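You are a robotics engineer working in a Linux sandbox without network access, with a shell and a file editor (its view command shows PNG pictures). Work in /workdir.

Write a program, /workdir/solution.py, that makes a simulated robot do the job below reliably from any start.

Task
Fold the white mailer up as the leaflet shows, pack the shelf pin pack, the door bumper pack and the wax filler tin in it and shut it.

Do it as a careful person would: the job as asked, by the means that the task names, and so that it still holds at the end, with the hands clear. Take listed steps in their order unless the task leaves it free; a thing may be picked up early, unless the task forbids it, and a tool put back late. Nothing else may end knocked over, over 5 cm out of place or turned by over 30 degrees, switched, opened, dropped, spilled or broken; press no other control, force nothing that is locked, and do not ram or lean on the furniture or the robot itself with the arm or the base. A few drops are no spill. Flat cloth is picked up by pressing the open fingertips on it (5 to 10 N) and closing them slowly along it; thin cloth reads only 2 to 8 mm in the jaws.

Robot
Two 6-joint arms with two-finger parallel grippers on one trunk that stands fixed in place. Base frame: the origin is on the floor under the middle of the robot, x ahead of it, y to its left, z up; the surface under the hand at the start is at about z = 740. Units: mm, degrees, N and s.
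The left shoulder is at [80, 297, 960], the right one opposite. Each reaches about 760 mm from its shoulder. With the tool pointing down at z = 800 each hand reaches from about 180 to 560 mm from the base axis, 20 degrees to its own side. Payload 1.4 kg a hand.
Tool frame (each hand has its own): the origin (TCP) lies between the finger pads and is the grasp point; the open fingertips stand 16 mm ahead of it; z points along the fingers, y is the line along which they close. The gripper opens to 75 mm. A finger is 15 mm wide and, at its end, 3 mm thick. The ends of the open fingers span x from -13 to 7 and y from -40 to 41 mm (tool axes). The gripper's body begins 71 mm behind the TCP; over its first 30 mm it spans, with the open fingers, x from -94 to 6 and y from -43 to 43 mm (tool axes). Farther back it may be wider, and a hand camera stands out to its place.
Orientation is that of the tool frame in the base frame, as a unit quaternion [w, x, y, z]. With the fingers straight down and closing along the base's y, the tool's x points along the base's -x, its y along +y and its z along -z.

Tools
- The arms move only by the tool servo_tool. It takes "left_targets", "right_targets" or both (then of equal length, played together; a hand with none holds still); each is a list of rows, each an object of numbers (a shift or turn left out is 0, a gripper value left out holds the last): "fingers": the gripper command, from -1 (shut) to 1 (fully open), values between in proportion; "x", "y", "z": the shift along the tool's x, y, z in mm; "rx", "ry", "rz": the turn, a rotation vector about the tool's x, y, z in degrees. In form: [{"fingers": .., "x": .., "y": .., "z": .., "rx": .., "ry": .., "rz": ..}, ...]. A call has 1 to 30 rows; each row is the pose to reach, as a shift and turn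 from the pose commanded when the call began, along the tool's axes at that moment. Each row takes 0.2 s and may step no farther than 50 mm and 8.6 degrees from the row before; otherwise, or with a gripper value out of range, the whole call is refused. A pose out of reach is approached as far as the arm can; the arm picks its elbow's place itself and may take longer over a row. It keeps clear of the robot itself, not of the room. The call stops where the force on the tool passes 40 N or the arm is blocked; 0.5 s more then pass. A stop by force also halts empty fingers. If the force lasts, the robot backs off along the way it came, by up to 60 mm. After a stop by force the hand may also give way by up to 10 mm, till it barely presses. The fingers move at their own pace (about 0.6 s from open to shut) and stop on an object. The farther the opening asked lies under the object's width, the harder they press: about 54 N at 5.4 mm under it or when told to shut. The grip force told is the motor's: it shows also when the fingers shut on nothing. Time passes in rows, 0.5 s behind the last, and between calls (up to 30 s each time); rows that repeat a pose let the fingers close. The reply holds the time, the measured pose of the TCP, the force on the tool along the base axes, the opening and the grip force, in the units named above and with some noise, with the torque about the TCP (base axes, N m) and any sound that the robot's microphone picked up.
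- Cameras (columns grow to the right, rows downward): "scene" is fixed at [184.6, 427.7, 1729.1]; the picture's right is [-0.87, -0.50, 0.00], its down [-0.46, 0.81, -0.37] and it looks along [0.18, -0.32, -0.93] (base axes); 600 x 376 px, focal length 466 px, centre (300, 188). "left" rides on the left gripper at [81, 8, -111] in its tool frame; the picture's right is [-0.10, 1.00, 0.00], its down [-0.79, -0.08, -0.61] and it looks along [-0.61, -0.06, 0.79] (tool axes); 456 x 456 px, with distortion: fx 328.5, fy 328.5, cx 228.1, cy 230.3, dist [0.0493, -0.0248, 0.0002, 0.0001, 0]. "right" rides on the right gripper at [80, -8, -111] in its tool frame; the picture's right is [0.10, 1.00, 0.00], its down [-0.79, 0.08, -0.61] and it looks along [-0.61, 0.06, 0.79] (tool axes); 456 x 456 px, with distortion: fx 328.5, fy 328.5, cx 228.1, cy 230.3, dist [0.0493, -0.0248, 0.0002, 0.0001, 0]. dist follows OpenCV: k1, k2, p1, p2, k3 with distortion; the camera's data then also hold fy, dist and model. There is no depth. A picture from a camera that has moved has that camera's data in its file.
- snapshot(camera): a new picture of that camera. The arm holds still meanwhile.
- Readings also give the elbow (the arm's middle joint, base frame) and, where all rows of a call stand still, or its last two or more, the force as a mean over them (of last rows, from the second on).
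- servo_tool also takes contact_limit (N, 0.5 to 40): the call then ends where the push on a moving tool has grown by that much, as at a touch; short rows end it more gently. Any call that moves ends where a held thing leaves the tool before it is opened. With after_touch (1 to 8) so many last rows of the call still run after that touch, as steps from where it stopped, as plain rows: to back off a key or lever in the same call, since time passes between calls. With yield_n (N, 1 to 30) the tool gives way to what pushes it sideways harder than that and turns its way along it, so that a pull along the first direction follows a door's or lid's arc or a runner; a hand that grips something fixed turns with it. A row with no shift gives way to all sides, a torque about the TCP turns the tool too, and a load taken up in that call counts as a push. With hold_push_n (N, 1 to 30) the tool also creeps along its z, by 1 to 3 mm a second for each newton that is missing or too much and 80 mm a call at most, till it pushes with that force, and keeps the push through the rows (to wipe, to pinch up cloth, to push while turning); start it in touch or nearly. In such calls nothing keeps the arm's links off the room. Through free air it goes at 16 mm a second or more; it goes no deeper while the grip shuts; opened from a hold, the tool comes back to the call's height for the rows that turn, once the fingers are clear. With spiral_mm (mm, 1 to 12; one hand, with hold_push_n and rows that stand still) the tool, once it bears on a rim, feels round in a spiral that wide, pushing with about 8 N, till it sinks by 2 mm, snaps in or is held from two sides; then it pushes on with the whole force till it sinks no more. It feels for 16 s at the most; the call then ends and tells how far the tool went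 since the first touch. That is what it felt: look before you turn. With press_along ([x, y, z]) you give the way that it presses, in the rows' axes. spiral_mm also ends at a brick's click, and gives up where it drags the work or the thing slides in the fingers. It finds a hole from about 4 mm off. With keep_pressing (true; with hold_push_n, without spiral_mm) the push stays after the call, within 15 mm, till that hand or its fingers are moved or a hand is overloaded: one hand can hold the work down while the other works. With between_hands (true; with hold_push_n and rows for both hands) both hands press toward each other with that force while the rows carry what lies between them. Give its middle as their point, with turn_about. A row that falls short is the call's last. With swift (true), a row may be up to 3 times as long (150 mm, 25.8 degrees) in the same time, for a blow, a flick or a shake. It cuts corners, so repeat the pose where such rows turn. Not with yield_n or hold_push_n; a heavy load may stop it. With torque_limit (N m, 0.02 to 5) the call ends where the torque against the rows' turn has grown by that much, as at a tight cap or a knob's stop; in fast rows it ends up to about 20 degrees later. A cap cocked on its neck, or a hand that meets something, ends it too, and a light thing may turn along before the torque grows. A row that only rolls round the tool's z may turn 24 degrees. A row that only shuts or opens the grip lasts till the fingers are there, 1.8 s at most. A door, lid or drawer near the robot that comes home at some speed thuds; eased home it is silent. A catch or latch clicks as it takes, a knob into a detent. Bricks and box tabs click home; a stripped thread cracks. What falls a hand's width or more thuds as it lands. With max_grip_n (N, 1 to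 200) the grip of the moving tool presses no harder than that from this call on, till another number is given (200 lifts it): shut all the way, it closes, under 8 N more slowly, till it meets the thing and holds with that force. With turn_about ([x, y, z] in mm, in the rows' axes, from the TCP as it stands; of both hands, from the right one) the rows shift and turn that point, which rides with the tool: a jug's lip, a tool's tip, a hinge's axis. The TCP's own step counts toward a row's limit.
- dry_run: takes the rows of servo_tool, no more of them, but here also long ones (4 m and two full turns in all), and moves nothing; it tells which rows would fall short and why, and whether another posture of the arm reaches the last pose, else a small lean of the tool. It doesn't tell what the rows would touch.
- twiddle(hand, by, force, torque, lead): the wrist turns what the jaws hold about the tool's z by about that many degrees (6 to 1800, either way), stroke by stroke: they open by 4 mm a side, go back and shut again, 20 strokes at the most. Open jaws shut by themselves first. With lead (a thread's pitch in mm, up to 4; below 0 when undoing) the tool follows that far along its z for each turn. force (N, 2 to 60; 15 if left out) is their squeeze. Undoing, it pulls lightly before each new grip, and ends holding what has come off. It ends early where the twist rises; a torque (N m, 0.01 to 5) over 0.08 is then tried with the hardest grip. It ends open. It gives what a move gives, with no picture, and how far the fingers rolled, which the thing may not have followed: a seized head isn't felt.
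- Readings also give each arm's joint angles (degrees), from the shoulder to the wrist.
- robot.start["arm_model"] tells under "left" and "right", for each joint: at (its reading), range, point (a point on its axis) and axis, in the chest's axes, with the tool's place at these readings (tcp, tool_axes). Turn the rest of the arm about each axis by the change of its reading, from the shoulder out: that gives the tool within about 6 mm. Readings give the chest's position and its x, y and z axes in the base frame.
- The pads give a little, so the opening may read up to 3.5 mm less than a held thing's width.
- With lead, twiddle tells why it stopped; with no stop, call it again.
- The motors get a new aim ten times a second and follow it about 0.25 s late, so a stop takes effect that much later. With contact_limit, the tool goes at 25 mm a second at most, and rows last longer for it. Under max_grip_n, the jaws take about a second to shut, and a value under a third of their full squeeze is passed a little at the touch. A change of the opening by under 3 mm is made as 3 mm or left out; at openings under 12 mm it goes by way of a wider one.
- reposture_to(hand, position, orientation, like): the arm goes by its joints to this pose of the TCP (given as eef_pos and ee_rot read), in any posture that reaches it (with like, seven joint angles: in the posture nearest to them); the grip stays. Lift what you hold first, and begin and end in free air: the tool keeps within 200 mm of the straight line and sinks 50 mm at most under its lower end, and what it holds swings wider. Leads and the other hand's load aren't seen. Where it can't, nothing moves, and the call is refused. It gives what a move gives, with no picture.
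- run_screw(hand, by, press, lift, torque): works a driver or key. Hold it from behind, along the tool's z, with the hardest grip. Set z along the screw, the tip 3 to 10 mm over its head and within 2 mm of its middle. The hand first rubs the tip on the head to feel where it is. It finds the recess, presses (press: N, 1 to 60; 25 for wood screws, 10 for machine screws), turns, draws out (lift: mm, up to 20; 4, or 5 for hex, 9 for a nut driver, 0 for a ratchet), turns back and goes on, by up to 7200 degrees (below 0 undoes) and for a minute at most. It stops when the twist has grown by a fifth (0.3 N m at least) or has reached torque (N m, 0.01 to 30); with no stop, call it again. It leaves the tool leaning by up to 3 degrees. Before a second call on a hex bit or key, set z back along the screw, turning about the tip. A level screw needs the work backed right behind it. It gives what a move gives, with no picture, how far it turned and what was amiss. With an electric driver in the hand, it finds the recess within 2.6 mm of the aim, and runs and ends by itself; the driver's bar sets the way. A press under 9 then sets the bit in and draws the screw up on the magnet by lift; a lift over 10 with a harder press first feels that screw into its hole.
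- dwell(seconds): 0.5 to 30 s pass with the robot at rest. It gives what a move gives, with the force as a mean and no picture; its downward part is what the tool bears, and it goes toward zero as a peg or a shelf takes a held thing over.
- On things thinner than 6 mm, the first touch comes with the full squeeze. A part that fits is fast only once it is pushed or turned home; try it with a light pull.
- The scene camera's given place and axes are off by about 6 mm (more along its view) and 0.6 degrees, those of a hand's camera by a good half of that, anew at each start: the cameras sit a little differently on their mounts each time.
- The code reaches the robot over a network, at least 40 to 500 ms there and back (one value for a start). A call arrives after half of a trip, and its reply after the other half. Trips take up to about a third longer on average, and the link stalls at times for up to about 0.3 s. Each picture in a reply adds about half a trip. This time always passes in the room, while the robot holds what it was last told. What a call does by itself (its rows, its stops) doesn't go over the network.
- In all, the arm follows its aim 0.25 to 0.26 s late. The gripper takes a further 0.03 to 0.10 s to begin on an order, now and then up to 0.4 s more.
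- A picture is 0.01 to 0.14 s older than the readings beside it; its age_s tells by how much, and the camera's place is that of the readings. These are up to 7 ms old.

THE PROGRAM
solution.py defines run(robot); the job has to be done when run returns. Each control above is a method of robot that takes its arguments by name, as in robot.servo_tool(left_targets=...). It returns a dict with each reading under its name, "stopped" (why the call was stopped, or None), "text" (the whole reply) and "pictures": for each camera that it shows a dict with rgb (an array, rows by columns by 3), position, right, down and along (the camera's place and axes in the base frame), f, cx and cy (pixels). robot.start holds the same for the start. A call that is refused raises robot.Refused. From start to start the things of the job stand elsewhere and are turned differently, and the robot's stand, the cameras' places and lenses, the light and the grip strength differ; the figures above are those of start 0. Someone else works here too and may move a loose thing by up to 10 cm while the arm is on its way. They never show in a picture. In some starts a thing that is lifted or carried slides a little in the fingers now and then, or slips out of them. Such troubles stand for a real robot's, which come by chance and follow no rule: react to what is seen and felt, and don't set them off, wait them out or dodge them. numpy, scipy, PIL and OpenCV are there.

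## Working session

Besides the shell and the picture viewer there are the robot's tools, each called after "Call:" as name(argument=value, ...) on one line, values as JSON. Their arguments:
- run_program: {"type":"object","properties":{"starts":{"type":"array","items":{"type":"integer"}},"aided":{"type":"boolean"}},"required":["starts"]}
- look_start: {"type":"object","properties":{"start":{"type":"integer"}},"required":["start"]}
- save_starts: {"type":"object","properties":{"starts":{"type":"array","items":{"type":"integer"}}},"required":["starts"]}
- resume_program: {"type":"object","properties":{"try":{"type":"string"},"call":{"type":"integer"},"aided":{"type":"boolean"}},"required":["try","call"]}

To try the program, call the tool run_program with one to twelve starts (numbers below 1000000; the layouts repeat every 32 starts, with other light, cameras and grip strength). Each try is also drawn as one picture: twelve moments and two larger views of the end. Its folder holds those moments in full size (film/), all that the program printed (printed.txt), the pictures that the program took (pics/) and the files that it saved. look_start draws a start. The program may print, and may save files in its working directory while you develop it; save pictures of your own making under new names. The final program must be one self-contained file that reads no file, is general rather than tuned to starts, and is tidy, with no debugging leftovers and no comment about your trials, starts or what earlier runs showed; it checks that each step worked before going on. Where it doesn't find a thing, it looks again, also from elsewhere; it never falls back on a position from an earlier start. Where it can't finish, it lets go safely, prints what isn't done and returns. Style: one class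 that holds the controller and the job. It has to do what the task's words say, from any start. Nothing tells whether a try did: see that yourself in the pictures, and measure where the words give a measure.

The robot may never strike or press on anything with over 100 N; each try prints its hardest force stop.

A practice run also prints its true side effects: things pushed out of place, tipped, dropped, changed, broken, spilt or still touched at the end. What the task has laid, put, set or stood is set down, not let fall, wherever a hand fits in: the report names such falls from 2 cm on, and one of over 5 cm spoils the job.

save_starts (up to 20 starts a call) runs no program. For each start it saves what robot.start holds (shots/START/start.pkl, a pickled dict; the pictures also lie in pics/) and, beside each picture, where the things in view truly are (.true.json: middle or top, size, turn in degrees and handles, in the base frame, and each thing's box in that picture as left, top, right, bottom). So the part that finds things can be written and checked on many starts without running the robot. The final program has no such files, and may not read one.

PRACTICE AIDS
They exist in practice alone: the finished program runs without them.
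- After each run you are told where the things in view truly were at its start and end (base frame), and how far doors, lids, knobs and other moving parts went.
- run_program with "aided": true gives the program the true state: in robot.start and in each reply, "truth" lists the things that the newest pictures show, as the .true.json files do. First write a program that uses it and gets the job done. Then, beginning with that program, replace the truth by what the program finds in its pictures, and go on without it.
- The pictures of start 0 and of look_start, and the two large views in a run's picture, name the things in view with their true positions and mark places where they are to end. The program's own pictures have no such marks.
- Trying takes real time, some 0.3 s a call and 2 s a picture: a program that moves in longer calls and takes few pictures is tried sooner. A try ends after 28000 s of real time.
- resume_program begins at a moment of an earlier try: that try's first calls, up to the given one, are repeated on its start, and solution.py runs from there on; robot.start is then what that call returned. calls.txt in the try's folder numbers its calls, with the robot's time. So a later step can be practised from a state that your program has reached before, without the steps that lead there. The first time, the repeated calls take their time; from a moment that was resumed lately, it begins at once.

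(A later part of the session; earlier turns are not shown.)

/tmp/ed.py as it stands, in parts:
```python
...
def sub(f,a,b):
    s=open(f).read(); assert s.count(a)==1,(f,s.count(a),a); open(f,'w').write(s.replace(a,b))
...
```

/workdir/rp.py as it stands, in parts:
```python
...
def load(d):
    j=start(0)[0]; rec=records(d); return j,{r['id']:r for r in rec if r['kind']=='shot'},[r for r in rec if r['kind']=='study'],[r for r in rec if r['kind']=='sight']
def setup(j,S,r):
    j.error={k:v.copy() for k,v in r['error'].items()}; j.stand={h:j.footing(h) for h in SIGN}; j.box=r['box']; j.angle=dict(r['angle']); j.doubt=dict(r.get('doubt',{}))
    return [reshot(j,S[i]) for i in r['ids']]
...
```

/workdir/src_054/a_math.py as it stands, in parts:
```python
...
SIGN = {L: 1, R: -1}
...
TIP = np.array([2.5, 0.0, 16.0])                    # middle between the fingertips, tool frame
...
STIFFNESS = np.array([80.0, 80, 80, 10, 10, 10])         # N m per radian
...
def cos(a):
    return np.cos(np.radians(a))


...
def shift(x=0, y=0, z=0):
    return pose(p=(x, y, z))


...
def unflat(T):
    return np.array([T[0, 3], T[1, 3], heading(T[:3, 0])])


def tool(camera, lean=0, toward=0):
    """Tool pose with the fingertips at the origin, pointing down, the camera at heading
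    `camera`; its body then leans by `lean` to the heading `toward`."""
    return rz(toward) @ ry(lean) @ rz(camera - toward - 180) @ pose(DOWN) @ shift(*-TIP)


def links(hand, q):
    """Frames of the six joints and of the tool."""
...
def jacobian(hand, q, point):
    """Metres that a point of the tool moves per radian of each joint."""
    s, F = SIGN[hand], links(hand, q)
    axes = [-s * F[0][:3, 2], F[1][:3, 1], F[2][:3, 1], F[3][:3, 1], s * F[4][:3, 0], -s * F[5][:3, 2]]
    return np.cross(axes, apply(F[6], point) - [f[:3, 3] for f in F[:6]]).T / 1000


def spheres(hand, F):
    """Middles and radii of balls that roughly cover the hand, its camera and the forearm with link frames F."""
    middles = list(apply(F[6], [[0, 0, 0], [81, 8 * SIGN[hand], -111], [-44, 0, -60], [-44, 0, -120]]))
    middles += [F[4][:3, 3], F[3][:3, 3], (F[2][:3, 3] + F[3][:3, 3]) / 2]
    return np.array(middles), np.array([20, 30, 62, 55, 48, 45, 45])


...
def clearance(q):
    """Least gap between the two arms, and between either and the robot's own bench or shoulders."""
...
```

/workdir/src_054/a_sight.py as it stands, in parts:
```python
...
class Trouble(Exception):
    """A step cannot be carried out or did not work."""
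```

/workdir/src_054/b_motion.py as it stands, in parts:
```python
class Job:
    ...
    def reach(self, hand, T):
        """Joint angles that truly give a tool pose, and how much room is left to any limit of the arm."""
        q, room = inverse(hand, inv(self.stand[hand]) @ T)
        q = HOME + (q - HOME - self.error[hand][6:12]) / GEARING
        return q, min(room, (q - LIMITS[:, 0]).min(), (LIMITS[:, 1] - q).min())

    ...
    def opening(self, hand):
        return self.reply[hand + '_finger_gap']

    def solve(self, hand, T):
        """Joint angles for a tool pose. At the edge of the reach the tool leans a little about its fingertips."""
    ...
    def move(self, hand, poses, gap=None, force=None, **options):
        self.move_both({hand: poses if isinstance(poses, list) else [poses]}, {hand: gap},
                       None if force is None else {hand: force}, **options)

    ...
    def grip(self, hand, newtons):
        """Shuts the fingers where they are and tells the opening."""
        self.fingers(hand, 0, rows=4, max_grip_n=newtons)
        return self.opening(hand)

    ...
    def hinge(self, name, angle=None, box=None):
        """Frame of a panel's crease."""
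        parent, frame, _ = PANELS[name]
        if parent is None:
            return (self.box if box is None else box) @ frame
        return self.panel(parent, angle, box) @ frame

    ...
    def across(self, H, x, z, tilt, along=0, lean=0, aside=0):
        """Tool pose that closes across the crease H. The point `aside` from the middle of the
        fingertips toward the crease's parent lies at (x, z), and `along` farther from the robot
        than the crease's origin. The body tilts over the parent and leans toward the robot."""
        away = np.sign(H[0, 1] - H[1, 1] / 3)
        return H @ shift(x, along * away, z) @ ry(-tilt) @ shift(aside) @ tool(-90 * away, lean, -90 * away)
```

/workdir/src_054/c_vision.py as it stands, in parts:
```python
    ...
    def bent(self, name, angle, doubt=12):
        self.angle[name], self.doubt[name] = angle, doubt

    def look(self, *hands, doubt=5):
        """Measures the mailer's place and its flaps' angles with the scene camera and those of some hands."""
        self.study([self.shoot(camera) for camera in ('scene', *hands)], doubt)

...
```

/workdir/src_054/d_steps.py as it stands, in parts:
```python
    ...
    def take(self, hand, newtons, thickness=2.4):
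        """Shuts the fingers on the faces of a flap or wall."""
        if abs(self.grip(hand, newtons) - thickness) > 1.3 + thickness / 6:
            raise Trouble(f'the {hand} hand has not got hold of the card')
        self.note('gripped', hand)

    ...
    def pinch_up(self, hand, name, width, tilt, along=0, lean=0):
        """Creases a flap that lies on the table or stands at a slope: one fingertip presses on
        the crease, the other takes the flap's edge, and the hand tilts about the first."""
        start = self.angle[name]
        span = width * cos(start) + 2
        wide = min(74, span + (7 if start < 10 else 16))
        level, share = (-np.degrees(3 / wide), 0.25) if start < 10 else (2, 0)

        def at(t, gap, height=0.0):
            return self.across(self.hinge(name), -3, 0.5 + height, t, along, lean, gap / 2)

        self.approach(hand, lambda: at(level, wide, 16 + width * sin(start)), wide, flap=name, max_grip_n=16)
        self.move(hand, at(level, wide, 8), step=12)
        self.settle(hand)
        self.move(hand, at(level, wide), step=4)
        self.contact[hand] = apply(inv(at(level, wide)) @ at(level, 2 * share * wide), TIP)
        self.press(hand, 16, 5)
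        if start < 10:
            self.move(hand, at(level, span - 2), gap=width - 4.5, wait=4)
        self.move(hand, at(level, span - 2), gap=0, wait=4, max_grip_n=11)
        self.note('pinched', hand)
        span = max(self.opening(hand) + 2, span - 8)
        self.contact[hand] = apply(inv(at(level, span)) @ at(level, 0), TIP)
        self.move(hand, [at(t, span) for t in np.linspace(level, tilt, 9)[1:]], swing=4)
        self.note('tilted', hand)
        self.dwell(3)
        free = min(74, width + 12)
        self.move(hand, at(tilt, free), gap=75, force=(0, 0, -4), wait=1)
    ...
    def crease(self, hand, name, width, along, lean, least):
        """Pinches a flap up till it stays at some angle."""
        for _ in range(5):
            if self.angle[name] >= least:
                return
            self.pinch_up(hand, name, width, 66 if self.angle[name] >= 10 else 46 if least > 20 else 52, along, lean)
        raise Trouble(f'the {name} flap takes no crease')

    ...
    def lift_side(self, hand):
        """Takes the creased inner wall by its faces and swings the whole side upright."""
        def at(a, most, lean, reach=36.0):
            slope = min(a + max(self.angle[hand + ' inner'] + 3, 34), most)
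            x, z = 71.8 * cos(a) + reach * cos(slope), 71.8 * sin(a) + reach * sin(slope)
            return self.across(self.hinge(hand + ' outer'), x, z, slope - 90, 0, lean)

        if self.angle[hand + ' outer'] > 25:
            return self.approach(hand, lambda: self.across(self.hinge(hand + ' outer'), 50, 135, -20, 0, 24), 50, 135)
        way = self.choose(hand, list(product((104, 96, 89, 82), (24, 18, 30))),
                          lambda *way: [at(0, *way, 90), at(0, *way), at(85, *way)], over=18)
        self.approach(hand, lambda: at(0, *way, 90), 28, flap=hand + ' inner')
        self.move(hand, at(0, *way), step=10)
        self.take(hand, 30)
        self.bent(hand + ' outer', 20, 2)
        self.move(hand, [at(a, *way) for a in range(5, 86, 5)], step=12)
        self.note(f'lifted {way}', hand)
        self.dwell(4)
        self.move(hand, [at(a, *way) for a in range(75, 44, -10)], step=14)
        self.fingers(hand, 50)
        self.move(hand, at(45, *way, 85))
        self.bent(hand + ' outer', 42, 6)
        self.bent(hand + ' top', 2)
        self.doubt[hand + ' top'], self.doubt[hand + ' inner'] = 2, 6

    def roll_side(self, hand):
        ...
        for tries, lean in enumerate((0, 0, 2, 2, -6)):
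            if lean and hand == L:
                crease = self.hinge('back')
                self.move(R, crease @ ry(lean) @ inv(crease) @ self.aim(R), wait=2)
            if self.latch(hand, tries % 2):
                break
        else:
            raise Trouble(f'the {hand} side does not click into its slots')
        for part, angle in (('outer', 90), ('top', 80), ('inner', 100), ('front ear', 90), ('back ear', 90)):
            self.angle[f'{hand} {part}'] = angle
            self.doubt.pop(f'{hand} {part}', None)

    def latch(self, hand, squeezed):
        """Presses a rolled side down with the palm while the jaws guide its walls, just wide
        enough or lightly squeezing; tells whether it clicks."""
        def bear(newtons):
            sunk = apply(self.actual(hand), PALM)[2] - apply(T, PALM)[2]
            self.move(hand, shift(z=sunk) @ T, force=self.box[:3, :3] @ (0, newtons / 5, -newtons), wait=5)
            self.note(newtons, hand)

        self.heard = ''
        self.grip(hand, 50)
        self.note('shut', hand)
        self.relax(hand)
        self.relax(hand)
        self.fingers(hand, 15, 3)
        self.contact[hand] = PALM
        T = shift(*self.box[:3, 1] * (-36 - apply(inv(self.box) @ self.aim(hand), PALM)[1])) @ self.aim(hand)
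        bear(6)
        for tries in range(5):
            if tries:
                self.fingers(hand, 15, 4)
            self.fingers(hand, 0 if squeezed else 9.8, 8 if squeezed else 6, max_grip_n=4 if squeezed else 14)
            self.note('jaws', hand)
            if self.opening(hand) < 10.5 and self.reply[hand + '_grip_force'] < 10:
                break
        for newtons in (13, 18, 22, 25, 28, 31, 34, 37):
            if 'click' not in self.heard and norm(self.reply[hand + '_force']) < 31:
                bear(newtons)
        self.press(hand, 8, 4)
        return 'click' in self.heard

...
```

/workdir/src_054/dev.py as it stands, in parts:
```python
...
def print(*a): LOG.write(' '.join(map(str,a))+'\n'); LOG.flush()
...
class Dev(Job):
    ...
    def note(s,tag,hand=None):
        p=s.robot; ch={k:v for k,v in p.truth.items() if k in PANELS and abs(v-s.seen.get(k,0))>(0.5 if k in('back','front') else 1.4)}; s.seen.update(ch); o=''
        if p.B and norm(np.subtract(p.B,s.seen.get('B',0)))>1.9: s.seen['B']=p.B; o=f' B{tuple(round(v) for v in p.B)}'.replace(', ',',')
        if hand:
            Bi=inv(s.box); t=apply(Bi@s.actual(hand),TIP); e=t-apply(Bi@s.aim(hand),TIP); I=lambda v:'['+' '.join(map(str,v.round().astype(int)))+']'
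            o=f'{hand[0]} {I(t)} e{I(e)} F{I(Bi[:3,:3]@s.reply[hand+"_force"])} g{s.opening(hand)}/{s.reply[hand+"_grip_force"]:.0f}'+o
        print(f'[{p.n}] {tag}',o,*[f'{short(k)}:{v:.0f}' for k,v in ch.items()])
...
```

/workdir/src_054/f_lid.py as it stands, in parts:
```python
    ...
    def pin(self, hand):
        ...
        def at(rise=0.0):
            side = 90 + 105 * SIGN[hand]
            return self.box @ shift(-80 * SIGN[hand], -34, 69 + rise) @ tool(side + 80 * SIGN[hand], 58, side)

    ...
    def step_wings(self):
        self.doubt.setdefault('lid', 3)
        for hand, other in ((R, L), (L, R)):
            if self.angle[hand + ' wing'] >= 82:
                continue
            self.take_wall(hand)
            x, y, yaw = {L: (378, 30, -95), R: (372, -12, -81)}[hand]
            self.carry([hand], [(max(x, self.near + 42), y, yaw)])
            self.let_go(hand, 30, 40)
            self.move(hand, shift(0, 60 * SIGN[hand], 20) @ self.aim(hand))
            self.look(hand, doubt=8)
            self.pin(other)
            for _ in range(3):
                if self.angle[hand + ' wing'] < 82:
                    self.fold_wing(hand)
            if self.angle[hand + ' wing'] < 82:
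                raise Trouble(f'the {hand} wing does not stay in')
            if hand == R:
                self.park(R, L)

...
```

```bash
cd /workdir && cat ed.py rp.py sim.py | head -120; cat t10.py | head -50; sed -n 555,560p runs/054_start117/calls.txt | cut -c1-600
```

```text
A,B,C,D,E,F,V=['/workdir/src/'+x for x in('a_math.py','b_motion.py','c_vision.py','d_steps.py','e_pack.py','f_lid.py','dev.py')]
def sub(f,a,b):
    s=open(f).read(); assert s.count(a)==1,(f,s.count(a),a); open(f,'w').write(s.replace(a,b))
def cut(f,a,b,new):
    s=open(f).read(); assert s.count(a)==1,(f,a); i=s.index(a); k=s.index(b,i) if b else len(s); open(f,'w').write(s[:i]+new+s[k:])
# replay recorded looks:  rp.py dir... [-dCALL,CALL draws]
from off import *
def short(n): return ''.join(w[0] for w in n.split()) if ' ' in n else n
def load(d):
    j=start(0)[0]; rec=records(d); return j,{r['id']:r for r in rec if r['kind']=='shot'},[r for r in rec if r['kind']=='study'],[r for r in rec if r['kind']=='sight']
def setup(j,S,r):
    j.error={k:v.copy() for k,v in r['error'].items()}; j.stand={h:j.footing(h) for h in SIGN}; j.box=r['box']; j.angle=dict(r['angle']); j.doubt=dict(r.get('doubt',{}))
    return [reshot(j,S[i]) for i in r['ids']]
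def replay(j,S,r,verbose=True):
    shots=setup(j,S,r); o=''; bad=False
    try: j.study(shots,r['arg'])
    except Trouble: o='LOST'; bad=True
    e=unflat(j.box)-r['B'][:3]-r['bias']; e[2]=wrap(e[2])
    if abs(e).max()>3.2: o+=f' e{e}'; bad=True
    for k in r['doubt']:
        d=j.angle[k]-r['truth'].get(k,np.nan)
        if abs(d)>max(3,j.doubt[k]) or (r['doubt'][k]>4 and j.doubt[k]>4 and k in r['truth']): o+=f' {short(k)}={j.angle[k]:.0f}({d:+.0f}~{j.doubt[k]:.0f})'; bad=True
    if bad and verbose: print(r['ids'][-1][0],r['who'],o)
    return shots,bad
if __name__=='__main__':
    dr=[int(c) for a in sys.argv if a[:2]=='-d' for c in a[2:].split(',')]; ims=[]
    for d in [a for a in sys.argv[1:] if a[0]!='-']:
        j,S,T,_=load(d); print('#',d)
        for r in T:
            if r['bias'] is None or (dr and r['ids'][-1][0] not in dr) or not r['doubt']: continue
            shots,bad=replay(j,S,r)
            if dr: ims+=[draw(j,s,1,f'{s.id}') for s in shots[::-1]]
    if ims: sheet(ims,4,scale=.8 if len(ims)>2 else 1)
# kinematic dry run of solution.py: reach, arm/bench clearance, hand body vs table and panels.  sim.py [layouts...]
import sys,pickle,numpy as np,cv2,json,glob
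src=open('solution.py').read().replace("LOG=open('log.txt','w')","LOG=open('/tmp/simlog%d.txt','w')"%__import__('os').getpid()).replace("'states.pkl','wb'","'/dev/null','wb'").replace("'rec.pkl','wb'","'/dev/null','wb'")
G={}; exec(src,G); globals().update({k:v for k,v in G.items() if k not in('print','run') and k[0]!='_'})
BODY=np.array([[x,y,z] for x in(-94,-70,-44,-20,6) for y in(-43,-20,0,20,43) for z in(-71,-101)]+[[-44+32*cos(a),32*sin(a),z] for a in range(0,360,45) for z in(-125,-150,-185)],float)
CAMB=np.array([[81+x,y,-111+z] for x in(-21,21) for y in(-21,0,21) for z in(-18,12)],float)
def fingers(g): return np.array([[x,s*(g/2+t),z] for s in(1,-1) for z,xs,th in((16,(-2,6),2),(-9,(-14,6),7),(-40,(-34,-14,6),14),(-65,(-52,-22,6),20)) for x in xs for t in(0,th)],float)
def stack():
    f=sys._getframe(1); names=[]
    while f: names.append((f.f_code.co_name,f.f_lineno)); f=f.f_back
    return names
class Fake:
    Refused=KeyError
    def __init__(s,st,B,items):
        s.items=items; s.held=None; s.lastgap=0; s.pushed=False
        s.start=dict(st); s.t=0; s.job=None; s.B0=B; s.rep={}; s.n=0; s.pics=0
    def reply(s):
        r=dict(s.start); r['time_s']=s.t; r['stopped']=None; s.n+=1; j=s.job; who=[n for n,l in stack()]
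        for h,T in s.T.items():
            T=forward(h,j.q[h]); q=Rotation.from_matrix(T[:3,:3]).as_quat()
            r[h+'_grip_force']=0; r[h+'_eef_pos']=T[:3,3]; r[h+'_ee_rot']=[q[3],*q[:3]]; r[h+'_finger_gap']=max(j.gap[h],8.6 if {'take_wall','roll_side'}&set(who) else 60 if 'pinch_up' in who else 2.2)
        tip=apply(j.aim(R),TIP)
        if j.gap[R]>0: s.held=None
        elif s.held is None and s.lastgap>0 and 'pick' in who:
            for t in s.items.values():
                if norm(tip-t['centre'])<16: s.held=t; s.rel=inv(j.aim(R))@flat(*t['centre'][:2],t['yaw']); s.w=t['size'][0]-1 if s.lastgap>0 else 0
        if s.held and not s.w and not norm(j.force[R]) and s.pushed: s.held=None
        s.lastgap=j.gap[R]; s.pushed=norm(j.force[R])>0
        if s.held:
            r['right_finger_gap']=s.w; x,y,a=unflat(j.aim(R)@s.rel); s.held['centre']=[x,y,749] if s.w else [*tip[:2],749]; s.held['yaw']=a if s.w else s.held['yaw']
        if s.job.force[L][2]<-25 or s.job.force[R][2]<-25: r['heard']='click, click'
        return r
    def worst(s,k,v,w=''):
        names=stack(); step=[n for n,l in names if n.startswith('step_')]; sub=[f'{n}:{l}' for n,l in names if n not in('worst','check','servo_tool','call','stream','play','move','move_both','travel','hook','approach','solve2','between','<listcomp>')][0]
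        d=s.rep.setdefault(step[0] if step else '-',{})
        if v<d.get(k,(1e9,))[0]: d[k]=(v,sub,w)
    def check(s,Q,gaps,transit):
        j=s.job; q=dict(j.q); n=len(next(iter(Q.values())))
        PF={k:inv(j.panel(k)) for k in PANELS}
        for i in range(n):
            q.update({h:Q[h][i] for h in Q}); s.worst('clear',clearance(q))
            for h in Q:
                T=j.place(h,q[h]); s.worst('room',j.reach(h,T)[1],h[0]+str(np.argmin(np.minimum(q[h]-LIMITS[:,0],LIMITS[:,1]-q[h]))))
                P=apply(T,np.r_[BODY,CAMB+[0,8*SIGN[h],0]]); s.worst('table',P[:,2].min()-TABLE)
                if transit: P=np.r_[P,apply(T,fingers(j.gap[h]))]
                for k,F in PF.items():
                    p=apply(F,P); o=np.array(PANELS[k][2],np.float32); lo,hi=o.min(0),o.max(0)
                    d=np.hypot(norm(np.maximum(np.maximum(lo-p[:,:2],p[:,:2]-hi),0)),p[:,2]); m=d.argmin()
                    if abs(F[2,2])<.99 and d[m]<12: s.worst('panel',np.hypot(min(0,cv2.pointPolygonTest(o,tuple(map(float,p[m,:2])),True)),p[m,2])-1.5,f'{h[0]} {k} '+('body' if m<len(BODY) else 'cam' if m<len(BODY)+len(CAMB) else 'finger'))
    def servo_tool(s,**k):
        for h in s.T:
            T0=s.T[h]
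            for w in k.get(h+'_targets',[]):
                T=T0@shift(w['x'],w['y'],w['z'])@turn([w['rx'],w['ry'],w['rz']]); D=inv(s.T[h])@T
                assert norm(D[:3,3])<50 and norm(turn_of(D))<8.6,(s.n,D)
                s.T[h]=T
        s.t+=.8+.2*len(k.get('left_targets',k.get('right_targets'))); return s.reply()
    def dwell(s,seconds): s.t+=seconds; return s.reply()
play=Job.play; solve=Job.solve
def solve2(j,h,T):
    q=solve(j,h,T); names=[n for n,l in stack()]
    if 'travel' not in names: f.worst('lean',-norm(turn_of(inv(T)@j.place(h,q))))
    return q
Job.solve=solve2
def hook(j,Q,gaps=None,forces=None,**k):
    f.check(Q,gaps,sys._getframe(1).f_locals.get('by_joints')); play(j,Q,gaps,forces,**k)
Job.play=hook; init=Job.__init__
def init2(j,r): init(j,r); f.T=dict(j.sent); f.job=j
Job.__init__=init2
def shoot(j,c): f.pics+=1; return SimpleNamespace(camera=c)
def study(j,shots,doubt):
    for k in j.doubt: j.doubt[k]=2
def sight(j,name,*a,**k): t=f.items[name]; j.things[name]=(*t['centre'][:2],t['yaw']); return True
def calibrate(j):
    j.park(L,R); j.box=flat(*f.B0)
    if N>31:
        g=np.random.default_rng(N)
        for h in SIGN: j.error[h][6:12]=np.clip(g.normal(size=6),-1.9,1.9)*(.6,.5,.5,2.8,2.2,3); j.stand[h]=j.footing(h)
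    for h in SIGN: n=len(j.survey(h)); j.park(h); f.worst('views',n)
    return []
def draw(j,name,spot): Job.draw(j,name,spot); f.items[name]['centre']=[*spot,749]; G['print']('DRAW')
Dev.draw=draw
Dev.table_edge=lambda j,shots: f.E
Dev.shoot,Dev.study,Dev.sight,Dev.calibrate=shoot,study,sight,calibrate
EDGE=pickle.load(open('edge.pkl','rb'))
LIM={'room':0,'lean':-3.5,'clear':3,'table':7,'panel':4,'views':6}
for N in map(int,sys.argv[1:] or [18]):
from lib import *
from scipy.optimize import least_squares, differential_evolution
hit,free=pickle.load(open('hit.pkl','rb'))
def pts(T):
    F=fk('left',ik('left',T)[0],True)
    return np.array([ap(T,[0,0,0]),ap(T,[81,8,-111]),ap(T,[-44,0,-60]),ap(T,[-44,0,-110]),F[4][:3,3],F[3][:3,3],ap(F[2],[245,0,60])*.5+.5*F[2][:3,3],F[1][:3,3]*0+F[2][:3,3]])
H=np.array([pts(T) for T in hit]); Fr=np.array([pts(T) for T in free])
def d(P,v):
    X,Z=v[:2]; r=np.array(v[2:10]); a=P[...,0]-X; b=P[...,2]-Z
    return np.where((a<0)&(b<0),np.maximum(a,b),np.hypot(np.maximum(a,0),np.maximum(b,0)))-r
f=lambda v: np.r_[d(H,v).min(1),np.minimum(d(Fr,v).min(1),0)]
r=differential_evolution(lambda v:np.minimum(abs(f(v)),25).sum(),[(100,190),(700,860)]+[(10,130)]*8,seed=0,maxiter=400,tol=1e-4)
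print(r.x); e=f(r.x); print(np.percentile(e[:len(H)],[2,10,25,50,75,90,98]),np.sort(e[len(H):])[:5])
D=d(H,r.x); k=D.argmin(1); print(np.bincount(k))
for i in np.argsort(-abs(e[:len(H)]))[:14]: print(round(e[i]),k[i],H[i,[0,1,4,5]].round().astype(int).tolist())
555 882.3 s servo_tool
556 883.1 s servo_tool
557 883.9 s servo_tool
558 884.9 s servo_tool
559 886.0 s servo_tool
560 886.1 s snapshot
```

```bash
cd /workdir && cat off.py | head -40; cat > /tmp/t1.py <<'E'
import sys; sys.path.insert(0,'/workdir')
from rp import *
np.set_printoptions(precision=1,suppress=True,linewidth=200)
for st in (117,99,101,105,110,113,118,122,123,102,107,125):
    j,S,T,_=load(f'runs/054_start{st}')
    r=[r for r in T if r['who']=='pin'][0]; setup(j,S,r)
    hand=L
    out=[]
    for lean in (58,52,46):
        side = 90 + 105 * SIGN[hand]
        P=j.box @ shift(-80 * SIGN[hand], -34, 69) @ tool(side + 80 * SIGN[hand], lean, side)
        q=j.solve(hand,P); J=jacobian(hand,q,TIP); give=np.degrees(np.array([0,0,-9.])@J/STIFFNESS)
        for g in (0,1):
            p,rr=spheres(hand,links(hand,q+g*give))
            gaps=(np.hypot(np.maximum(p[:, 0] - 165, 0), np.maximum(p[:, 2] - 845, 0)) - rr)
            if g: out.append(f'{lean}: {gaps.round()}')
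    print(st,unflat(j.box).round(),*out)
    if st==117: print(p,q,give)
E
python3 /tmp/t1.py
```

```text
# offline access to the sources
import glob,pickle,json,time,sys
exec(''.join(open(f).read() for f in sorted(glob.glob('/workdir/src/[a-f]_*.py'))))
np.set_printoptions(precision=1,suppress=True,linewidth=200)
def start(n):
    st=pickle.load(open(f'/workdir/shots/{n}/start.pkl','rb'))
    th={t['name']:t for g in glob.glob(f'/workdir/shots/{n}/pics/*.true.json') for t in json.load(open(g))['things']}
    return Job(SimpleNamespace(start=st)),st,th
def draw(j,shot,S=1,text=''):
    im=np.clip(shot.rgb[...,::-1],0,255).astype(np.uint8).copy(); im[shot.free==0]=im[shot.free==0]*np.array([.8,.8,1])+np.array([0,0,0])
    cs,_=cv2.findContours(shot.free,cv2.RETR_LIST,cv2.CHAIN_APPROX_NONE); cv2.drawContours(im,cs,-1,(160,0,160),1)
    im=cv2.resize(im,None,fx=S,fy=S,interpolation=cv2.INTER_CUBIC)
    C=j.viewpoint(shot); o,P,g=visible_edges(j.frames(),shot,C)
    if len(o):
        uv=pixels(shot,C,P)[0]; off,cl,fr=steps_near(shot,uv,unit(g@C[:3,:2]),6); met=((abs(off)<2)&(cl>.1)).any(1)
        for p,m,f in zip(uv,met,fr):
            if f: cv2.circle(im,tuple((((p+.5)*S-.5)*8).round().astype(int).tolist()),10,(0,220,0) if m else (0,0,255),-1,cv2.LINE_AA,3)
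    cv2.putText(im,text,(3,14),0,.5,(0,255,255),1)
    return im
def sheet(ims,cols,out='/workdir/v/a.png',scale=1):
    h=max(i.shape[0] for i in ims); w=max(i.shape[1] for i in ims); M=np.zeros((h*-(-len(ims)//cols),w*cols,3),np.uint8)
    for k,i in enumerate(ims): M[k//cols*h:k//cols*h+i.shape[0],k%cols*w:k%cols*w+i.shape[1]]=i
    cv2.imwrite(out,cv2.resize(M,None,fx=scale,fy=scale,interpolation=cv2.INTER_AREA))
def records(d):
    f=open(f'/workdir/runs/{d}/rec.pkl','rb'); out=[]
    while True:
        try: out.append(pickle.load(f))
        except EOFError: return out
def reshot(j,r):
    j.reply=r['reply']; j.sent=r['sent']; j.bracket=r['bracket']; s=j.develop(r['cam'],{**r['p'],'rgb':cv2.imdecode(r['p']['rgb'],1)}); s.r=r; s.id=r['id']; return sTraceback (most recent call last):
  File "/tmp/t1.py", line 5, in <module>
    j,S,T,_=load(f'runs/054_start{st}')
            ~~~~^^^^^^^^^^^^^^^^^^^^^^^
  File "/workdir/rp.py", line 5, in load
    j=start(0)[0]; rec=records(d); return j,{r['id']:r for r in rec if r['kind']=='shot'},[r for r in rec if r['kind']=='study'],[r for r in rec if r['kind']=='sight']
                       ~~~~~~~^^^
  File "/workdir/off.py", line 25, in records
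    f=open(f'/workdir/runs/{d}/rec.pkl','rb'); out=[]
FileNotFoundError: [Errno 2] No such file or directory: '/workdir/runs/runs/054_start117/rec.pkl'
```

```bash
cd /workdir && sed -i "s#load(f'runs/054#load(f'054#" /tmp/t1.py && python3 /tmp/t1.py
```

```text
117 [375. -13. -81.] 58: [116.  -5.  95.  85.  87.  92. 195.] 52: [115.   1.  96.  91.  98. 114. 207.] 46: [115.  11.  99.  98. 110. 134. 217.]
[[ 299.6   95.3  796.8]
 [ 193.6  136.8  874.1]
 [ 325.6  144.6  846.1]
 [ 310.4  178.7  893. ]
 [ 298.6  205.1  929.2]
 [ 264.5  218.7  993.5]
 [ 206.7  241.7 1103.2]] [ 21.7  14.6 145.9 -19.6  59.3  49.4] [ 0.   2.   1.6  5.7  4.9 -1.8]
99 [368. -16. -81.] 58: [110.  -5.  90.  81.  84.  90. 195.] 52: [109.   4.  91.  87.  95. 112. 207.] 46: [109.  14.  93.  94. 107. 132. 217.]
101 [367. -16. -81.] 58: [116.  -1. 100.  92.  95.  98. 192.] 52: [115.   4. 101.  97. 105. 119. 204.] 46: [114.  13. 103. 104. 116. 139. 214.]
105 [399. -14. -81.] 58: [146.  27. 127. 118. 117. 114. 194.] 52: [144.  31. 128. 123. 127. 135. 206.] 46: [144.  38. 131. 129. 138. 154. 216.]
110 [368. -14. -80.] 58: [105. -16.  86.  77.  79.  88. 193.] 52: [104. -10.  87.  83.  91. 109. 205.] 46: [104.   0.  90.  90. 103. 129. 215.]
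113 [374. -16. -81.] 58: [118.  -2. 100.  91.  92.  96. 193.] 52: [117.   3. 101.  96. 103. 117. 205.] 46: [117.  11. 103. 103. 115. 137. 215.]
118 [370. -14. -80.] 58: [120.   1. 102.  93.  95.  99. 193.] 52: [118.   5. 103.  98. 105. 121. 205.] 46: [117.  14. 105. 105. 117. 141. 215.]
122 [394. -13. -80.] 58: [128.   3. 105.  94.  95.  97. 196.] 52: [127.   8. 107. 100. 106. 119. 208.] 46: [128.  16. 110. 108. 118. 139. 218.]
123 [376. -15. -80.] 58: [113. -11.  92.  81.  82.  87. 192.] 52: [112.  -5.  93.  87.  93. 108. 205.] 46: [112.   4.  96.  94. 106. 129. 215.]
102 [373. -15. -81.] 58: [109. -13.  90.  81.  83.  89. 194.] 52: [108.  -7.  91.  87.  94. 110. 206.] 46: [108.   3.  94.  94. 106. 130. 216.]
107 [375. -16. -81.] 58: [112.  -5.  92.  84.  87.  93. 197.] 52: [112.   4.  94.  90.  98. 114. 209.] 46: [112.  14.  97.  98. 110. 134. 218.]
125 [375. -14. -81.] 58: [115.  -6.  96.  86.  88.  94. 194.] 52: [114.  -3.  97.  92.  99. 115. 206.] 46: [114.   6. 100.  99. 111. 135. 216.]
```

```bash
cd /workdir && cat > /tmp/t1.py <<'E'
import sys; sys.path.insert(0,'/workdir')
from rp import *
np.set_printoptions(precision=1,suppress=True,linewidth=200)
for st in (117,110,123,102):
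  j,S,T,_=load(f'054_start{st}')
  pins=[r for r in T if r['who']=='pin']
  for hand,r in ((L,pins[0]),(R,pins[-1])):
    setup(j,S,r)
    out=[]
    for lean,roll in ((58,80),(58,100),(58,115),(52,110)):
        side = 90 + 105 * SIGN[hand]
        P=j.box @ shift(-80 * SIGN[hand], -34, 69) @ tool(side + roll * SIGN[hand], lean, side)
        q=j.solve(hand,P); J=jacobian(hand,q,TIP); give=np.degrees(np.array([0,0,-9.])@J/STIFFNESS)
        out.append(f'{lean},{roll}: {clearance({hand:q}):.0f} {clearance({hand:q+give}):.0f} room {j.reach(hand,P)[1]:.0f} q6 {q[5]:.0f} |')
    print(st,hand,unflat(j.box).round(),*out)
E
python3 /tmp/t1.py
```

```text
117 left [375. -13. -81.] 58,80: 16 -5 room 21 q6 53 | 58,100: 34 13 room 20 q6 72 | 58,115: 53 32 room 19 q6 86 | 52,110: 56 33 room 22 q6 79 |
117 right [375. -15. -82.] 58,80: 70 60 room 33 q6 16 | 58,100: 73 61 room 33 q6 33 | 58,115: 84 70 room 32 q6 47 | 52,110: 85 70 room 38 q6 42 |
110 left [368. -14. -80.] 58,80: 5 -16 room 20 q6 51 | 58,100: 21 -0 room 19 q6 70 | 58,115: 39 18 room 18 q6 85 | 52,110: 43 19 room 21 q6 77 |
110 right [380.  30. -95.] 58,80: 24 4 room 26 q6 48 | 58,100: 35 14 room 25 q6 67 | 58,115: 51 30 room 23 q6 81 | 52,110: 55 31 room 27 q6 74 |
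123 left [376. -15. -80.] 58,80: 10 -11 room 20 q6 52 | 58,100: 25 4 room 19 q6 71 | 58,115: 43 23 room 18 q6 85 | 52,110: 48 24 room 21 q6 78 |
123 right [379.  29. -95.] 58,80: 36 18 room 31 q6 48 | 58,100: 49 30 room 30 q6 67 | 58,115: 65 46 room 29 q6 82 | 52,110: 68 46 room 32 q6 74 |
102 left [373. -15. -81.] 58,80: 8 -13 room 20 q6 50 | 58,100: 22 2 room 19 q6 68 | 58,115: 40 20 room 18 q6 83 | 52,110: 45 22 room 21 q6 76 |
102 right [378.  30. -96.] 58,80: 25 4 room 26 q6 47 | 58,100: 34 13 room 25 q6 66 | 58,115: 50 28 room 24 q6 81 | 52,110: 53 29 room 27 q6 73 |
```

```bash
cd /workdir && grep -h "\] shut " runs/054*/log.txt | awk '{print $3,$(NF>13?13:13)}' | tr '\n' ' '; echo; cat /tmp/pst.py; python3 /tmp/pst.py 2>&1 | tail -130 | cut -c1-150
```

```text
l g8.3/43 r g8.3/44 l g8.0/42 r g8.0/44 l g8.2/45 r g8.2/45 l g8.2/52 r g8.2/35 l g8.0/55 r g8.4/45 l g8.1/44 r g8.1/44 l g8.2/45 r g8.2/45 l g8.1/46 r g8.4/43 l g8.4/36 r g8.4/42 l g8.1/48 r g8.1/41 l g8.2/46 r g51.8/46 r g60.7/43 r g59.7/40 r g58.1/44 r g58.7/42 r g8.2/45 l g8.2/46 r g8.2/48 
import glob,re,sys
for d in sorted(glob.glob('runs/05[4]*/log.txt')):
    L=open(d).read().split('\n'); o=[]; step=''
    for i,l in enumerate(L):
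        if l.startswith('=='): step=l.split()[1]
        if '] pinched' in l:
            m=re.search(r'\[(-?\d+) (-?\d+) (-?\d+)\] e\[(-?\d+) (-?\d+) (-?\d+)\].*g([\d.]+)/(\d+)',l); x,y,z,ex,ey,ez,g,f=map(float,m.groups())
            nxt=next((k for k in L[i+1:i+6] if 'look pinch_up' in k),''); r=re.search(r' (front|ri|li|rbe|lbe)=(-?\d+)',nxt)
            if step=='front': c,e=-y-g/2-61.5,-ey
            elif step=='crease_sides': c,e=abs(x)-g/2-165,ex*(1 if x>0 else -1)
            else: c,e=abs(x)-g/2-90,ex*(1 if x>0 else -1)
            o.append(f'{r[1][:2] if r else "?"}({c:+.0f},z{z:.0f},g{g:.0f}/{f:.0f}){r[2] if r else "?"}')
    print(d[14:17],*o)
101 fr(-2,z2,g68/13)10 fr(+1,z2,g64/10)30 fr(-3,z4,g61/8)53 ri(-4,z3,g69/14)24 li(-3,z0,g69/12)27 rb(+1,z3,g56/12)24 rb(-0,z5,g52/9)51 lb(-3,z1,g60/13
102 fr(+4,z-1,g61/10)24 fr(-0,z2,g59/9)48 ri(+2,z0,g64/12)24 li(+1,z-1,g65/11)26 rb(+3,z0,g54/9)24 rb(+2,z3,g53/11)50 lb(+2,z-1,g56/14)24 lb(-2,z1,g55
105 fr(-1,z1,g66/10)3 fr(-1,z1,g66/14)5 fr(+0,z1,g65/14)26 fr(-1,z4,g61/7)51 ri(+3,z2,g61/8)24 li(-1,z2,g65/10)28 rb(+0,z2,g55/12)24 rb(+1,z5,g52/9)50
107 fr(-2,z-2,g64/14)23 fr(-0,z1,g59/14)48 ri(+1,z-1,g64/13)24 li(-0,z-2,g67/14)26 rb(-0,z-1,g56/13)24 rb(-2,z1,g54/8)50 lb(-0,z-3,g59/14)23 lb(+0,z0,
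110 ?(-3,z0,g67/11)? fr(+1,z0,g63/13)27 fr(-1,z3,g58/7)51 ri(+1,z1,g64/11)24 li(+3,z1,g64/10)27 rb(+1,z1,g56/13)24 rb(+7,z3,g42/0)8 rb(+1,z1,g55/14)30
113 fr(-2,z0,g66/15)3 fr(-3,z0,g66/14)3 fr(+2,z0,g62/10)25 fr(+1,z3,g59/11)49 ri(+1,z1,g64/10)24 li(-5,z1,g69/11)28 rb(-2,z1,g59/10)2 rb(+0,z1,g56/11)
117 fr(-1,z-1,g67/10)4 fr(-2,z-1,g67/12)8 fr(+2,z-1,g61/12)28 fr(-0,z2,g57/10)51 ri(+4,z0,g62/8)24 li(+2,z-1,g65/10)26 rb(+1,z-1,g56/10)24 rb(+1,z2,g5
118 fr(+1,z0,g62/8)24 fr(+1,z4,g59/10)49 ri(+3,z3,g62/8)24 li(+1,z1,g66/12)27 rb(+4,z3,g52/7)24 rb(+1,z6,g52/13)51 lb(+1,z2,g57/10)24 lb(-4,z4,g58/10)
122 fr(-1,z-2,g64/14)23 fr(-3,z0,g65/7)47 ri(+3,z-1,g62/7)24 li(+1,z-3,g64/13)26 rb(+4,z-1,g53/7)24 rb(+2,z1,g51/11)50 lb(+1,z-3,g56/13)23 lb(+0,z-1,g
123 fr(+1,z0,g62/10)24 fr(-0,z4,g60/9)48 ri(+1,z1,g64/12)24 li(+3,z1,g64/9)27 rb(+1,z1,g56/10)24 rb(+1,z3,g53/10)50 lb(-1,z-1,g58/10)20 lb(-2,z2,g58/8
125 fr(+2,z1,g61/8)24 fr(+1,z3,g59/11)49 ri(+1,z1,g64/10)24 li(+2,z-1,g64/12)26 rb(+1,z1,g56/10)24 rb(-1,z4,g55/7)50 lb(-2,z-1,g59/10)22 lb(-0,z2,g54/
99/ fr(+0,z-2,g62/9)23 fr(-1,z1,g61/6)48 ri(+1,z-1,g62/7)24 li(+2,z1,g64/10)26 rb(+0,z-1,g55/11)24 rb(+1,z2,g54/8)42 lb(+2,z-1,g56/14)24 lb(+1,z2,g54/
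```

```bash
cd /workdir && for s in 105 113 117 101 118 107; do echo "-- $s"; sed -n '/== front \[/,/== carry/p' runs/054_start$s/log.txt | grep "pinched\|tilted\|!!" | cut -c1-120; done; echo; sed -n '/== back_ears/,/== left_side/p' runs/054_start110/log.txt | grep "pinched\|tilted\|!!\|TROUB" | cut -c1-120
```

```text
-- 105
[91] pinched l [-31 -94 1] e[4 -3 0] F[1 -3 14] g66.3/10
[92] tilted l [-30 -68 3] e[5 14 -24] F[1 1 10] g0.0/15 B(422,147,-10,0) front:2
[109] pinched l [-32 -94 1] e[3 -3 0] F[1 -2 14] g66.3/14
[110] tilted l [-30 -71 7] e[5 12 -19] F[-1 0 12] g13.2/0 B(421,149,-10,0) front:4
[127] pinched l [-31 -94 1] e[4 -4 0] F[0 -3 15] g64.7/14
[128] tilted l [-30 -83 25] e[5 -1 -1] F[-2 0 22] g61.1/10 front:54
[144] pinched l [-32 -91 4] e[3 -4 1] F[1 -2 15] g60.7/7
[145] tilted l [-32 -70 29] e[3 2 -1] F[-2 -1 18] g53.1/10 front:93
-- 113
[88] pinched l [-32 -92 0] e[3 -2 0] F[1 -3 14] g65.5/15
[89] tilted l [-31 -74 11] e[4 8 -15] F[-3 -2 13] g26.3/0 B(404,159,-12,0) front:3
[105] pinched l [-31 -92 0] e[4 -1 -1] F[1 -2 15] g66.2/14
[106] tilted l [-31 -68 2] e[4 14 -24] F[0 0 6] g0.0/43 B(402,156,-12,0)
[123] pinched l [-32 -95 0] e[3 -4 -1] F[0 -4 16] g62.2/10 B(402,157,-12,0) front:4
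[124] tilted l [-32 -83 24] e[3 -2 -1] F[0 -3 18] g59.9/11 front:51
[140] pinched l [-33 -92 3] e[2 -4 0] F[0 -2 13] g58.8/11
[141] tilted l [-33 -70 28] e[2 1 -2] F[-2 0 17] g54.4/9 front:91
-- 117
[101] pinched l [-37 -94 -1] e[-2 -3 -2] F[1 -2 14] g67.3/10
[102] tilted l [-37 -72 8] e[-2 10 -19] F[2 -1 9] g22.0/0 front:3
[119] pinched l [-37 -93 -1] e[-2 -2 -2] F[0 -3 14] g66.9/12
[120] tilted l [-36 -71 9] e[-1 12 -18] F[2 2 13] g25.3/0 front:7
[137] pinched l [-32 -94 -1] e[3 -4 -1] F[0 -3 14] g60.6/12 front:8
[138] tilted l [-32 -81 22] e[3 -1 -3] F[1 -3 15] g60.4/12 front:56
[154] pinched l [-34 -90 2] e[1 -3 -1] F[3 -3 14] g57.4/10 front:29
[155] tilted l [-34 -68 26] e[1 3 -4] F[0 -2 18] g51.7/8 front:94
-- 101
[96] pinched l [-36 -93 2] e[-1 -2 1] F[0 -3 15] g68.0/13
[97] tilted l [-33 -70 12] e[2 12 -15] F[-1 -1 11] g27.9/0 B(395,150,-15,0) front:9
[114] pinched l [-32 -94 2] e[3 -3 1] F[-1 -2 15] g63.5/10 B(396,148,-15,0)
[115] tilted l [-31 -83 24] e[4 -1 -1] F[0 -3 16] g60.5/8 front:57
[131] pinched l [-33 -89 4] e[2 -3 1] F[0 -1 15] g60.8/8
[132] tilted l [-32 -69 28] e[3 2 -3] F[-3 -2 18] g51.7/8 front:96
-- 118
[86] pinched l [-33 -94 0] e[2 -3 0] F[0 -2 16] g62.2/8
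[87] tilted l [-33 -82 25] e[2 -1 -1] F[-3 -3 17] g60.5/8 front:49
[103] pinched l [-36 -92 4] e[-1 -4 1] F[-1 -2 15] g59.4/10
[104] tilted l [-35 -70 30] e[0 1 0] F[-6 -2 20] g53.2/10 front:90
-- 107
[74] pinched l [-35 -92 -2] e[0 -2 -3] F[1 -4 12] g64.4/14
[75] tilted l [-36 -81 20] e[-1 1 -5] F[1 -4 15] g60.7/11 front:47
[91] pinched l [-34 -91 1] e[1 -2 -2] F[0 -3 12] g59.4/14
[92] tilted l [-36 -69 26] e[-1 2 -4] F[-3 -2 17] g54.5/9 front:88

[273] pinched l [119 97 1] e[4 1 0] F[3 1 13] g55.6/13 B(375,206,-92,0)
[274] tilted l [108 97 21] e[1 1 -2] F[3 2 15] g52.0/10 rbe:49
[290] pinched l [118 96 3] e[5 1 0] F[0 2 12] g41.6/0 B(374,207,-92,0) rbe:0
[291] tilted l [93 92 2] e[-3 -4 -21] F[3 3 10] g0.0/0 rbe:6
[308] pinched l [118 96 1] e[3 0 0] F[1 0 13] g54.8/14
[309] tilted l [107 96 21] e[0 1 -2] F[2 1 16] g51.6/11 rbe:58
[325] pinched l [116 96 3] e[5 1 0] F[1 4 15] g43.2/0 rbe:0
[326] tilted l [91 94 1] e[-5 -2 -22] F[4 2 9] g0.0/29 B(371,213,-95,0) rbe:9
[343] pinched l [117 98 1] e[2 2 0] F[3 2 14] g54.8/15 rbe:10
[344] tilted l [106 98 21] e[-1 3 -2] F[3 2 15] g51.2/11 rbe:60
  [350] TROUBLE the right back ear flap takes no crease @ crease:1125 stand_up:1146 step_back_ears:1385
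[383] pinched l [115 96 3] e[4 1 0] F[1 1 13] g50.0/9
[384] tilted l [89 98 24] e[-9 3 -2] F[-4 -1 17] g40.8/8 rbe:105
[412] pinched l [-118 95 0] e[-3 0 -1] F[-2 1 16] g59.6/11 B(371,221,-98,0)
[413] tilted l [-108 96 21] e[0 1 -3] F[-1 -3 17] g52.4/11 lbe:48
[429] pinched l [-117 96 3] e[-5 1 0] F[0 3 14] g52.4/10
[430] tilted l [-97 97 25] e[1 2 -2] F[0 -2 17] g48.0/8 lbe:90
```

```bash
cd /workdir && cat > /tmp/e1.py <<'E'
import sys; sys.path.insert(0,'/workdir')
from ed import *
# pinch
sub(D,"""        level, share = (-np.degrees(3 / wide), 0.25) if start < 10 else (2, 0)

        def at(t, gap, height=0.0):
            return self.across(self.hinge(name), -3, 0.5 + height, t, along, lean, gap / 2)
""","""        level, share, behind = (-np.degrees(3 / wide), 0.25, 2.5) if start < 10 else (2, 0, 5.5)
        span = width * cos(start) + behind - 1
        wide = wide

        def at(t, gap, height=0.0):
            return self.across(self.hinge(name), -behind, 0.5 + height, t, along, lean, gap / 2)
""".replace("        span = width * cos(start) + behind - 1\n        wide = wide\n",""))
sub(D,"""        if start < 10:
            self.move(hand, at(level, span - 2), gap=width - 4.5, wait=4)
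""","""        for newtons in (16, 21, 26) if start < 10 else ():       # till the fingertip has slid over the crease
            self.move(hand, at(level, span - 2), gap=width - 4.5, wait=4, max_grip_n=newtons)
            self.note('squeezed', hand)
            if self.opening(hand) < width + 0.8:
                break
""")
sub(D,"""        for _ in range(5):
            if self.angle[name] >= least:
                return
            self.pinch_up""","""        for _ in range(9):
            if self.angle[name] >= least:
                return
            self.pinch_up""")
# side
sub(D,"self.bent(hand + ' outer', 42, 6)","self.bent(hand + ' outer', {L: 42, R: 36}[hand], 6)")
sub(D,"""        self.grip(hand, 50)
        self.note('shut', hand)
""","""        self.take(hand, 50, 8.6)
""")
sub(D,"""        for part, angle in (('outer', 90), ('top', 80), ('inner', 100), ('front ear', 90), ('back ear', 90)):
            self.angle[f'{hand} {part}'] = angle
            self.doubt.pop(f'{hand} {part}', None)
""","""        for part, angle in (('outer', 90), ('top', 80), ('inner', 100), ('front ear', 90), ('back ear', 90)):
            self.fix(f'{hand} {part}', angle)
        self.fix('front', 89.5)
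        self.fix('back', 90)
""")
sub(C,"""    def look(self, *hands, doubt=5):""","""    def fix(self, name, angle):
        self.angle[name] = angle
        self.doubt.pop(name, None)

    def look(self, *hands, doubt=5):""")
# pin
sub(F,"tool(side + 80 * SIGN[hand], 58, side)","tool(side + 110 * SIGN[hand], 57, side)")
sub(F,"""                raise Trouble(f'the {hand} wing does not stay in')
""","""                raise Trouble(f'the {hand} wing does not stay in')
            self.fix(hand + ' wing', self.angle[hand + ' wing'])
""")
E
python3 /tmp/e1.py; grep -n "def pinch_up" -A 22 src/d_steps.py; grep -h "look.*step_wings\|look fold_wing" runs/054_start1{01,05,10,13,18,22,23}/log.txt | cut -c1-110 | head -40
```

```text
121:    def pinch_up(self, hand, name, width, tilt, along=0, lean=0):
122-        """Creases a flap that lies on the table or stands at a slope: one fingertip presses on
123-        the crease, the other takes the flap's edge, and the hand tilts about the first."""
124-        start = self.angle[name]
125-        span = width * cos(start) + 2
126-        wide = min(74, span + (7 if start < 10 else 16))
127-        level, share, behind = (-np.degrees(3 / wide), 0.25, 2.5) if start < 10 else (2, 0, 5.5)
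128-
129-        def at(t, gap, height=0.0):
130-            return self.across(self.hinge(name), -behind, 0.5 + height, t, along, lean, gap / 2)
131-
132-        self.approach(hand, lambda: at(level, wide, 16 + width * sin(start)), wide, flap=name, max_grip_n=16)
133-        self.move(hand, at(level, wide, 8), step=12)
134-        self.settle(hand)
135-        self.move(hand, at(level, wide), step=4)
136-        self.contact[hand] = apply(inv(at(level, wide)) @ at(level, 2 * share * wide), TIP)
137-        self.press(hand, 16, 5)
138-        for newtons in (16, 21, 26) if start < 10 else ():       # till the fingertip has slid over the crease
139-            self.move(hand, at(level, span - 2), gap=width - 4.5, wait=4, max_grip_n=newtons)
140-            self.note('squeezed', hand)
141-            if self.opening(hand) < width + 0.8:
142-                break
143-        self.move(hand, at(level, span - 2), gap=0, wait=4, max_grip_n=11)
[516] look step_wings 0.71 ri=100(+3~0)  B(370,-20,-81,0) rt:83
[528] look fold_wing 0.60 front=93(+3~2) 
[537] look fold_wing 0.55 front=93(+3~2) ri=100(+3~0) rw=89(-0~6)  rw:90 tuck:-1
[550] look step_wings 0.71 front=93(+3~2) rw=89(+0~6)?  B(384,25,-96,0) lt:79
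[562] look fold_wing 0.74 e[1.  3.1 0.7] ri=100(+3~0) rw=89(-0~6) 
[571] look fold_wing 0.70 ri=100(+3~0) rw=89(-0~6) lw=89(-0~2)  tuck:-1 lw:90
[543] look step_wings 0.83 back=86(-3~2)  B(397,-14,-81,0) ri:101 rt:78
[555] look fold_wing 0.71 back=86(-3~2)  back:89
[564] look fold_wing 0.71 back=86(-3~2) tuck=0(+6~0) rw=89(-1~2)  lid:-1 rw:89 tuck:-6
[577] look step_wings 0.76 back=86(-3~2) tuck=0(+6~0)  B(392,33,-96,0) lt:78 li:101
[589] look fold_wing 0.65 back=86(-3~2) tuck=0(+6~0) lw=4(+3~2) 
[598] look fold_wing 0.71 back=86(-3~2) tuck=0(+6~0) lw=89(-0~6)  lw:90 lid:-1 tuck:-6
[649] look step_wings 0.80 back=86(-3~2)  B(365,-16,-80,0) rt:78
[661] look fold_wing 0.57 back=86(-3~2) 
[670] look fold_wing 0.63 e[3.2 2.1 0.4] rw=89(-0~6)  rw:89 lid:-1 tuck:-1
[683] look step_wings 0.72 e[ 2.   0.6 -0.1] back=86(-3~2) rw=89(+0~6)?  B(376,29,-95,0) lt:78 li:102
[695] look fold_wing 0.71 e[ 2.   3.1 -0.6] 
[704] look fold_wing 0.79 e[4.1 0.7 0.7] lw=89(-0~2)  tuck:-1 lw:89
[552] look step_wings 0.74  B(373,-17,-81,0) rt:77
[564] look fold_wing 0.64 e[-0.3 -2.1 -0. ] back=86(-4~2) lid=3(+4~2) 
[573] look fold_wing 0.69 e[4.  0.9 1.5] back=86(-4~2) lid=3(+5~2) rw=90(+0~2)  rw:90 tuck:-1
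[586] look step_wings 0.70 back=86(-4~2) lid=3(+4~2)  B(377,33,-96,0) lt:79
[598] look fold_wing 0.73 
[607] look fold_wing 0.74 lid=2(+4~2) tuck=0(+4~0) lw=89(-1~2)  lw:89 tuck:-4
[483] look step_wings 0.72 e[ 1.2  2.4 -0.3]  B(369,-15,-80,0) rt:78 ri:101
[495] look fold_wing 0.70 
[504] look fold_wing 0.63 e[ 1.6  2.3 -0.3] rw=88(-0~2)  rw:88 lid:-1 tuck:-1
[517] look step_wings 0.79  B(376,32,-95,0) lt:77
[529] look fold_wing 0.68 
[538] look fold_wing 0.60 e[6.3 0.3 0.1] tuck=0(+5~0) lw=89(+0~6)  lid:-1 tuck:-5 lw:89
[482] look step_wings 0.69  B(392,-10,-80,0) rt:79
[494] look fold_wing 0.66 e[-2.3  3.6 -0.3] 
[503] look fold_wing 0.71 rw=90(+1~2)  B(392,-9,-80,2) lid:-1 rw:89 tuck:-2
[516] look step_wings 0.78  B(394,36,-96,0) lt:79
[528] look fold_wing 0.75 
[531] look fold_wing 0.73 
[540] look fold_wing 0.86 tuck=0(+4~0) lw=88(-1~2)  lid:-1 lw:89 tuck:-4
[471] look step_wings 0.77 e[ 0.5  2.2 -0.1] back=86(-4~2)  B(377,-11,-80,0) lid:-1 rt:80 ri:100
[483] look fold_wing 0.67 back=86(-4~2) rw=2(+3~2) 
[492] look fold_wing 0.61 e[0.1 2.1 0.1] back=86(-3~2) rw=89(-1~6)  lid:-1 tuck:-1 rw:90
```

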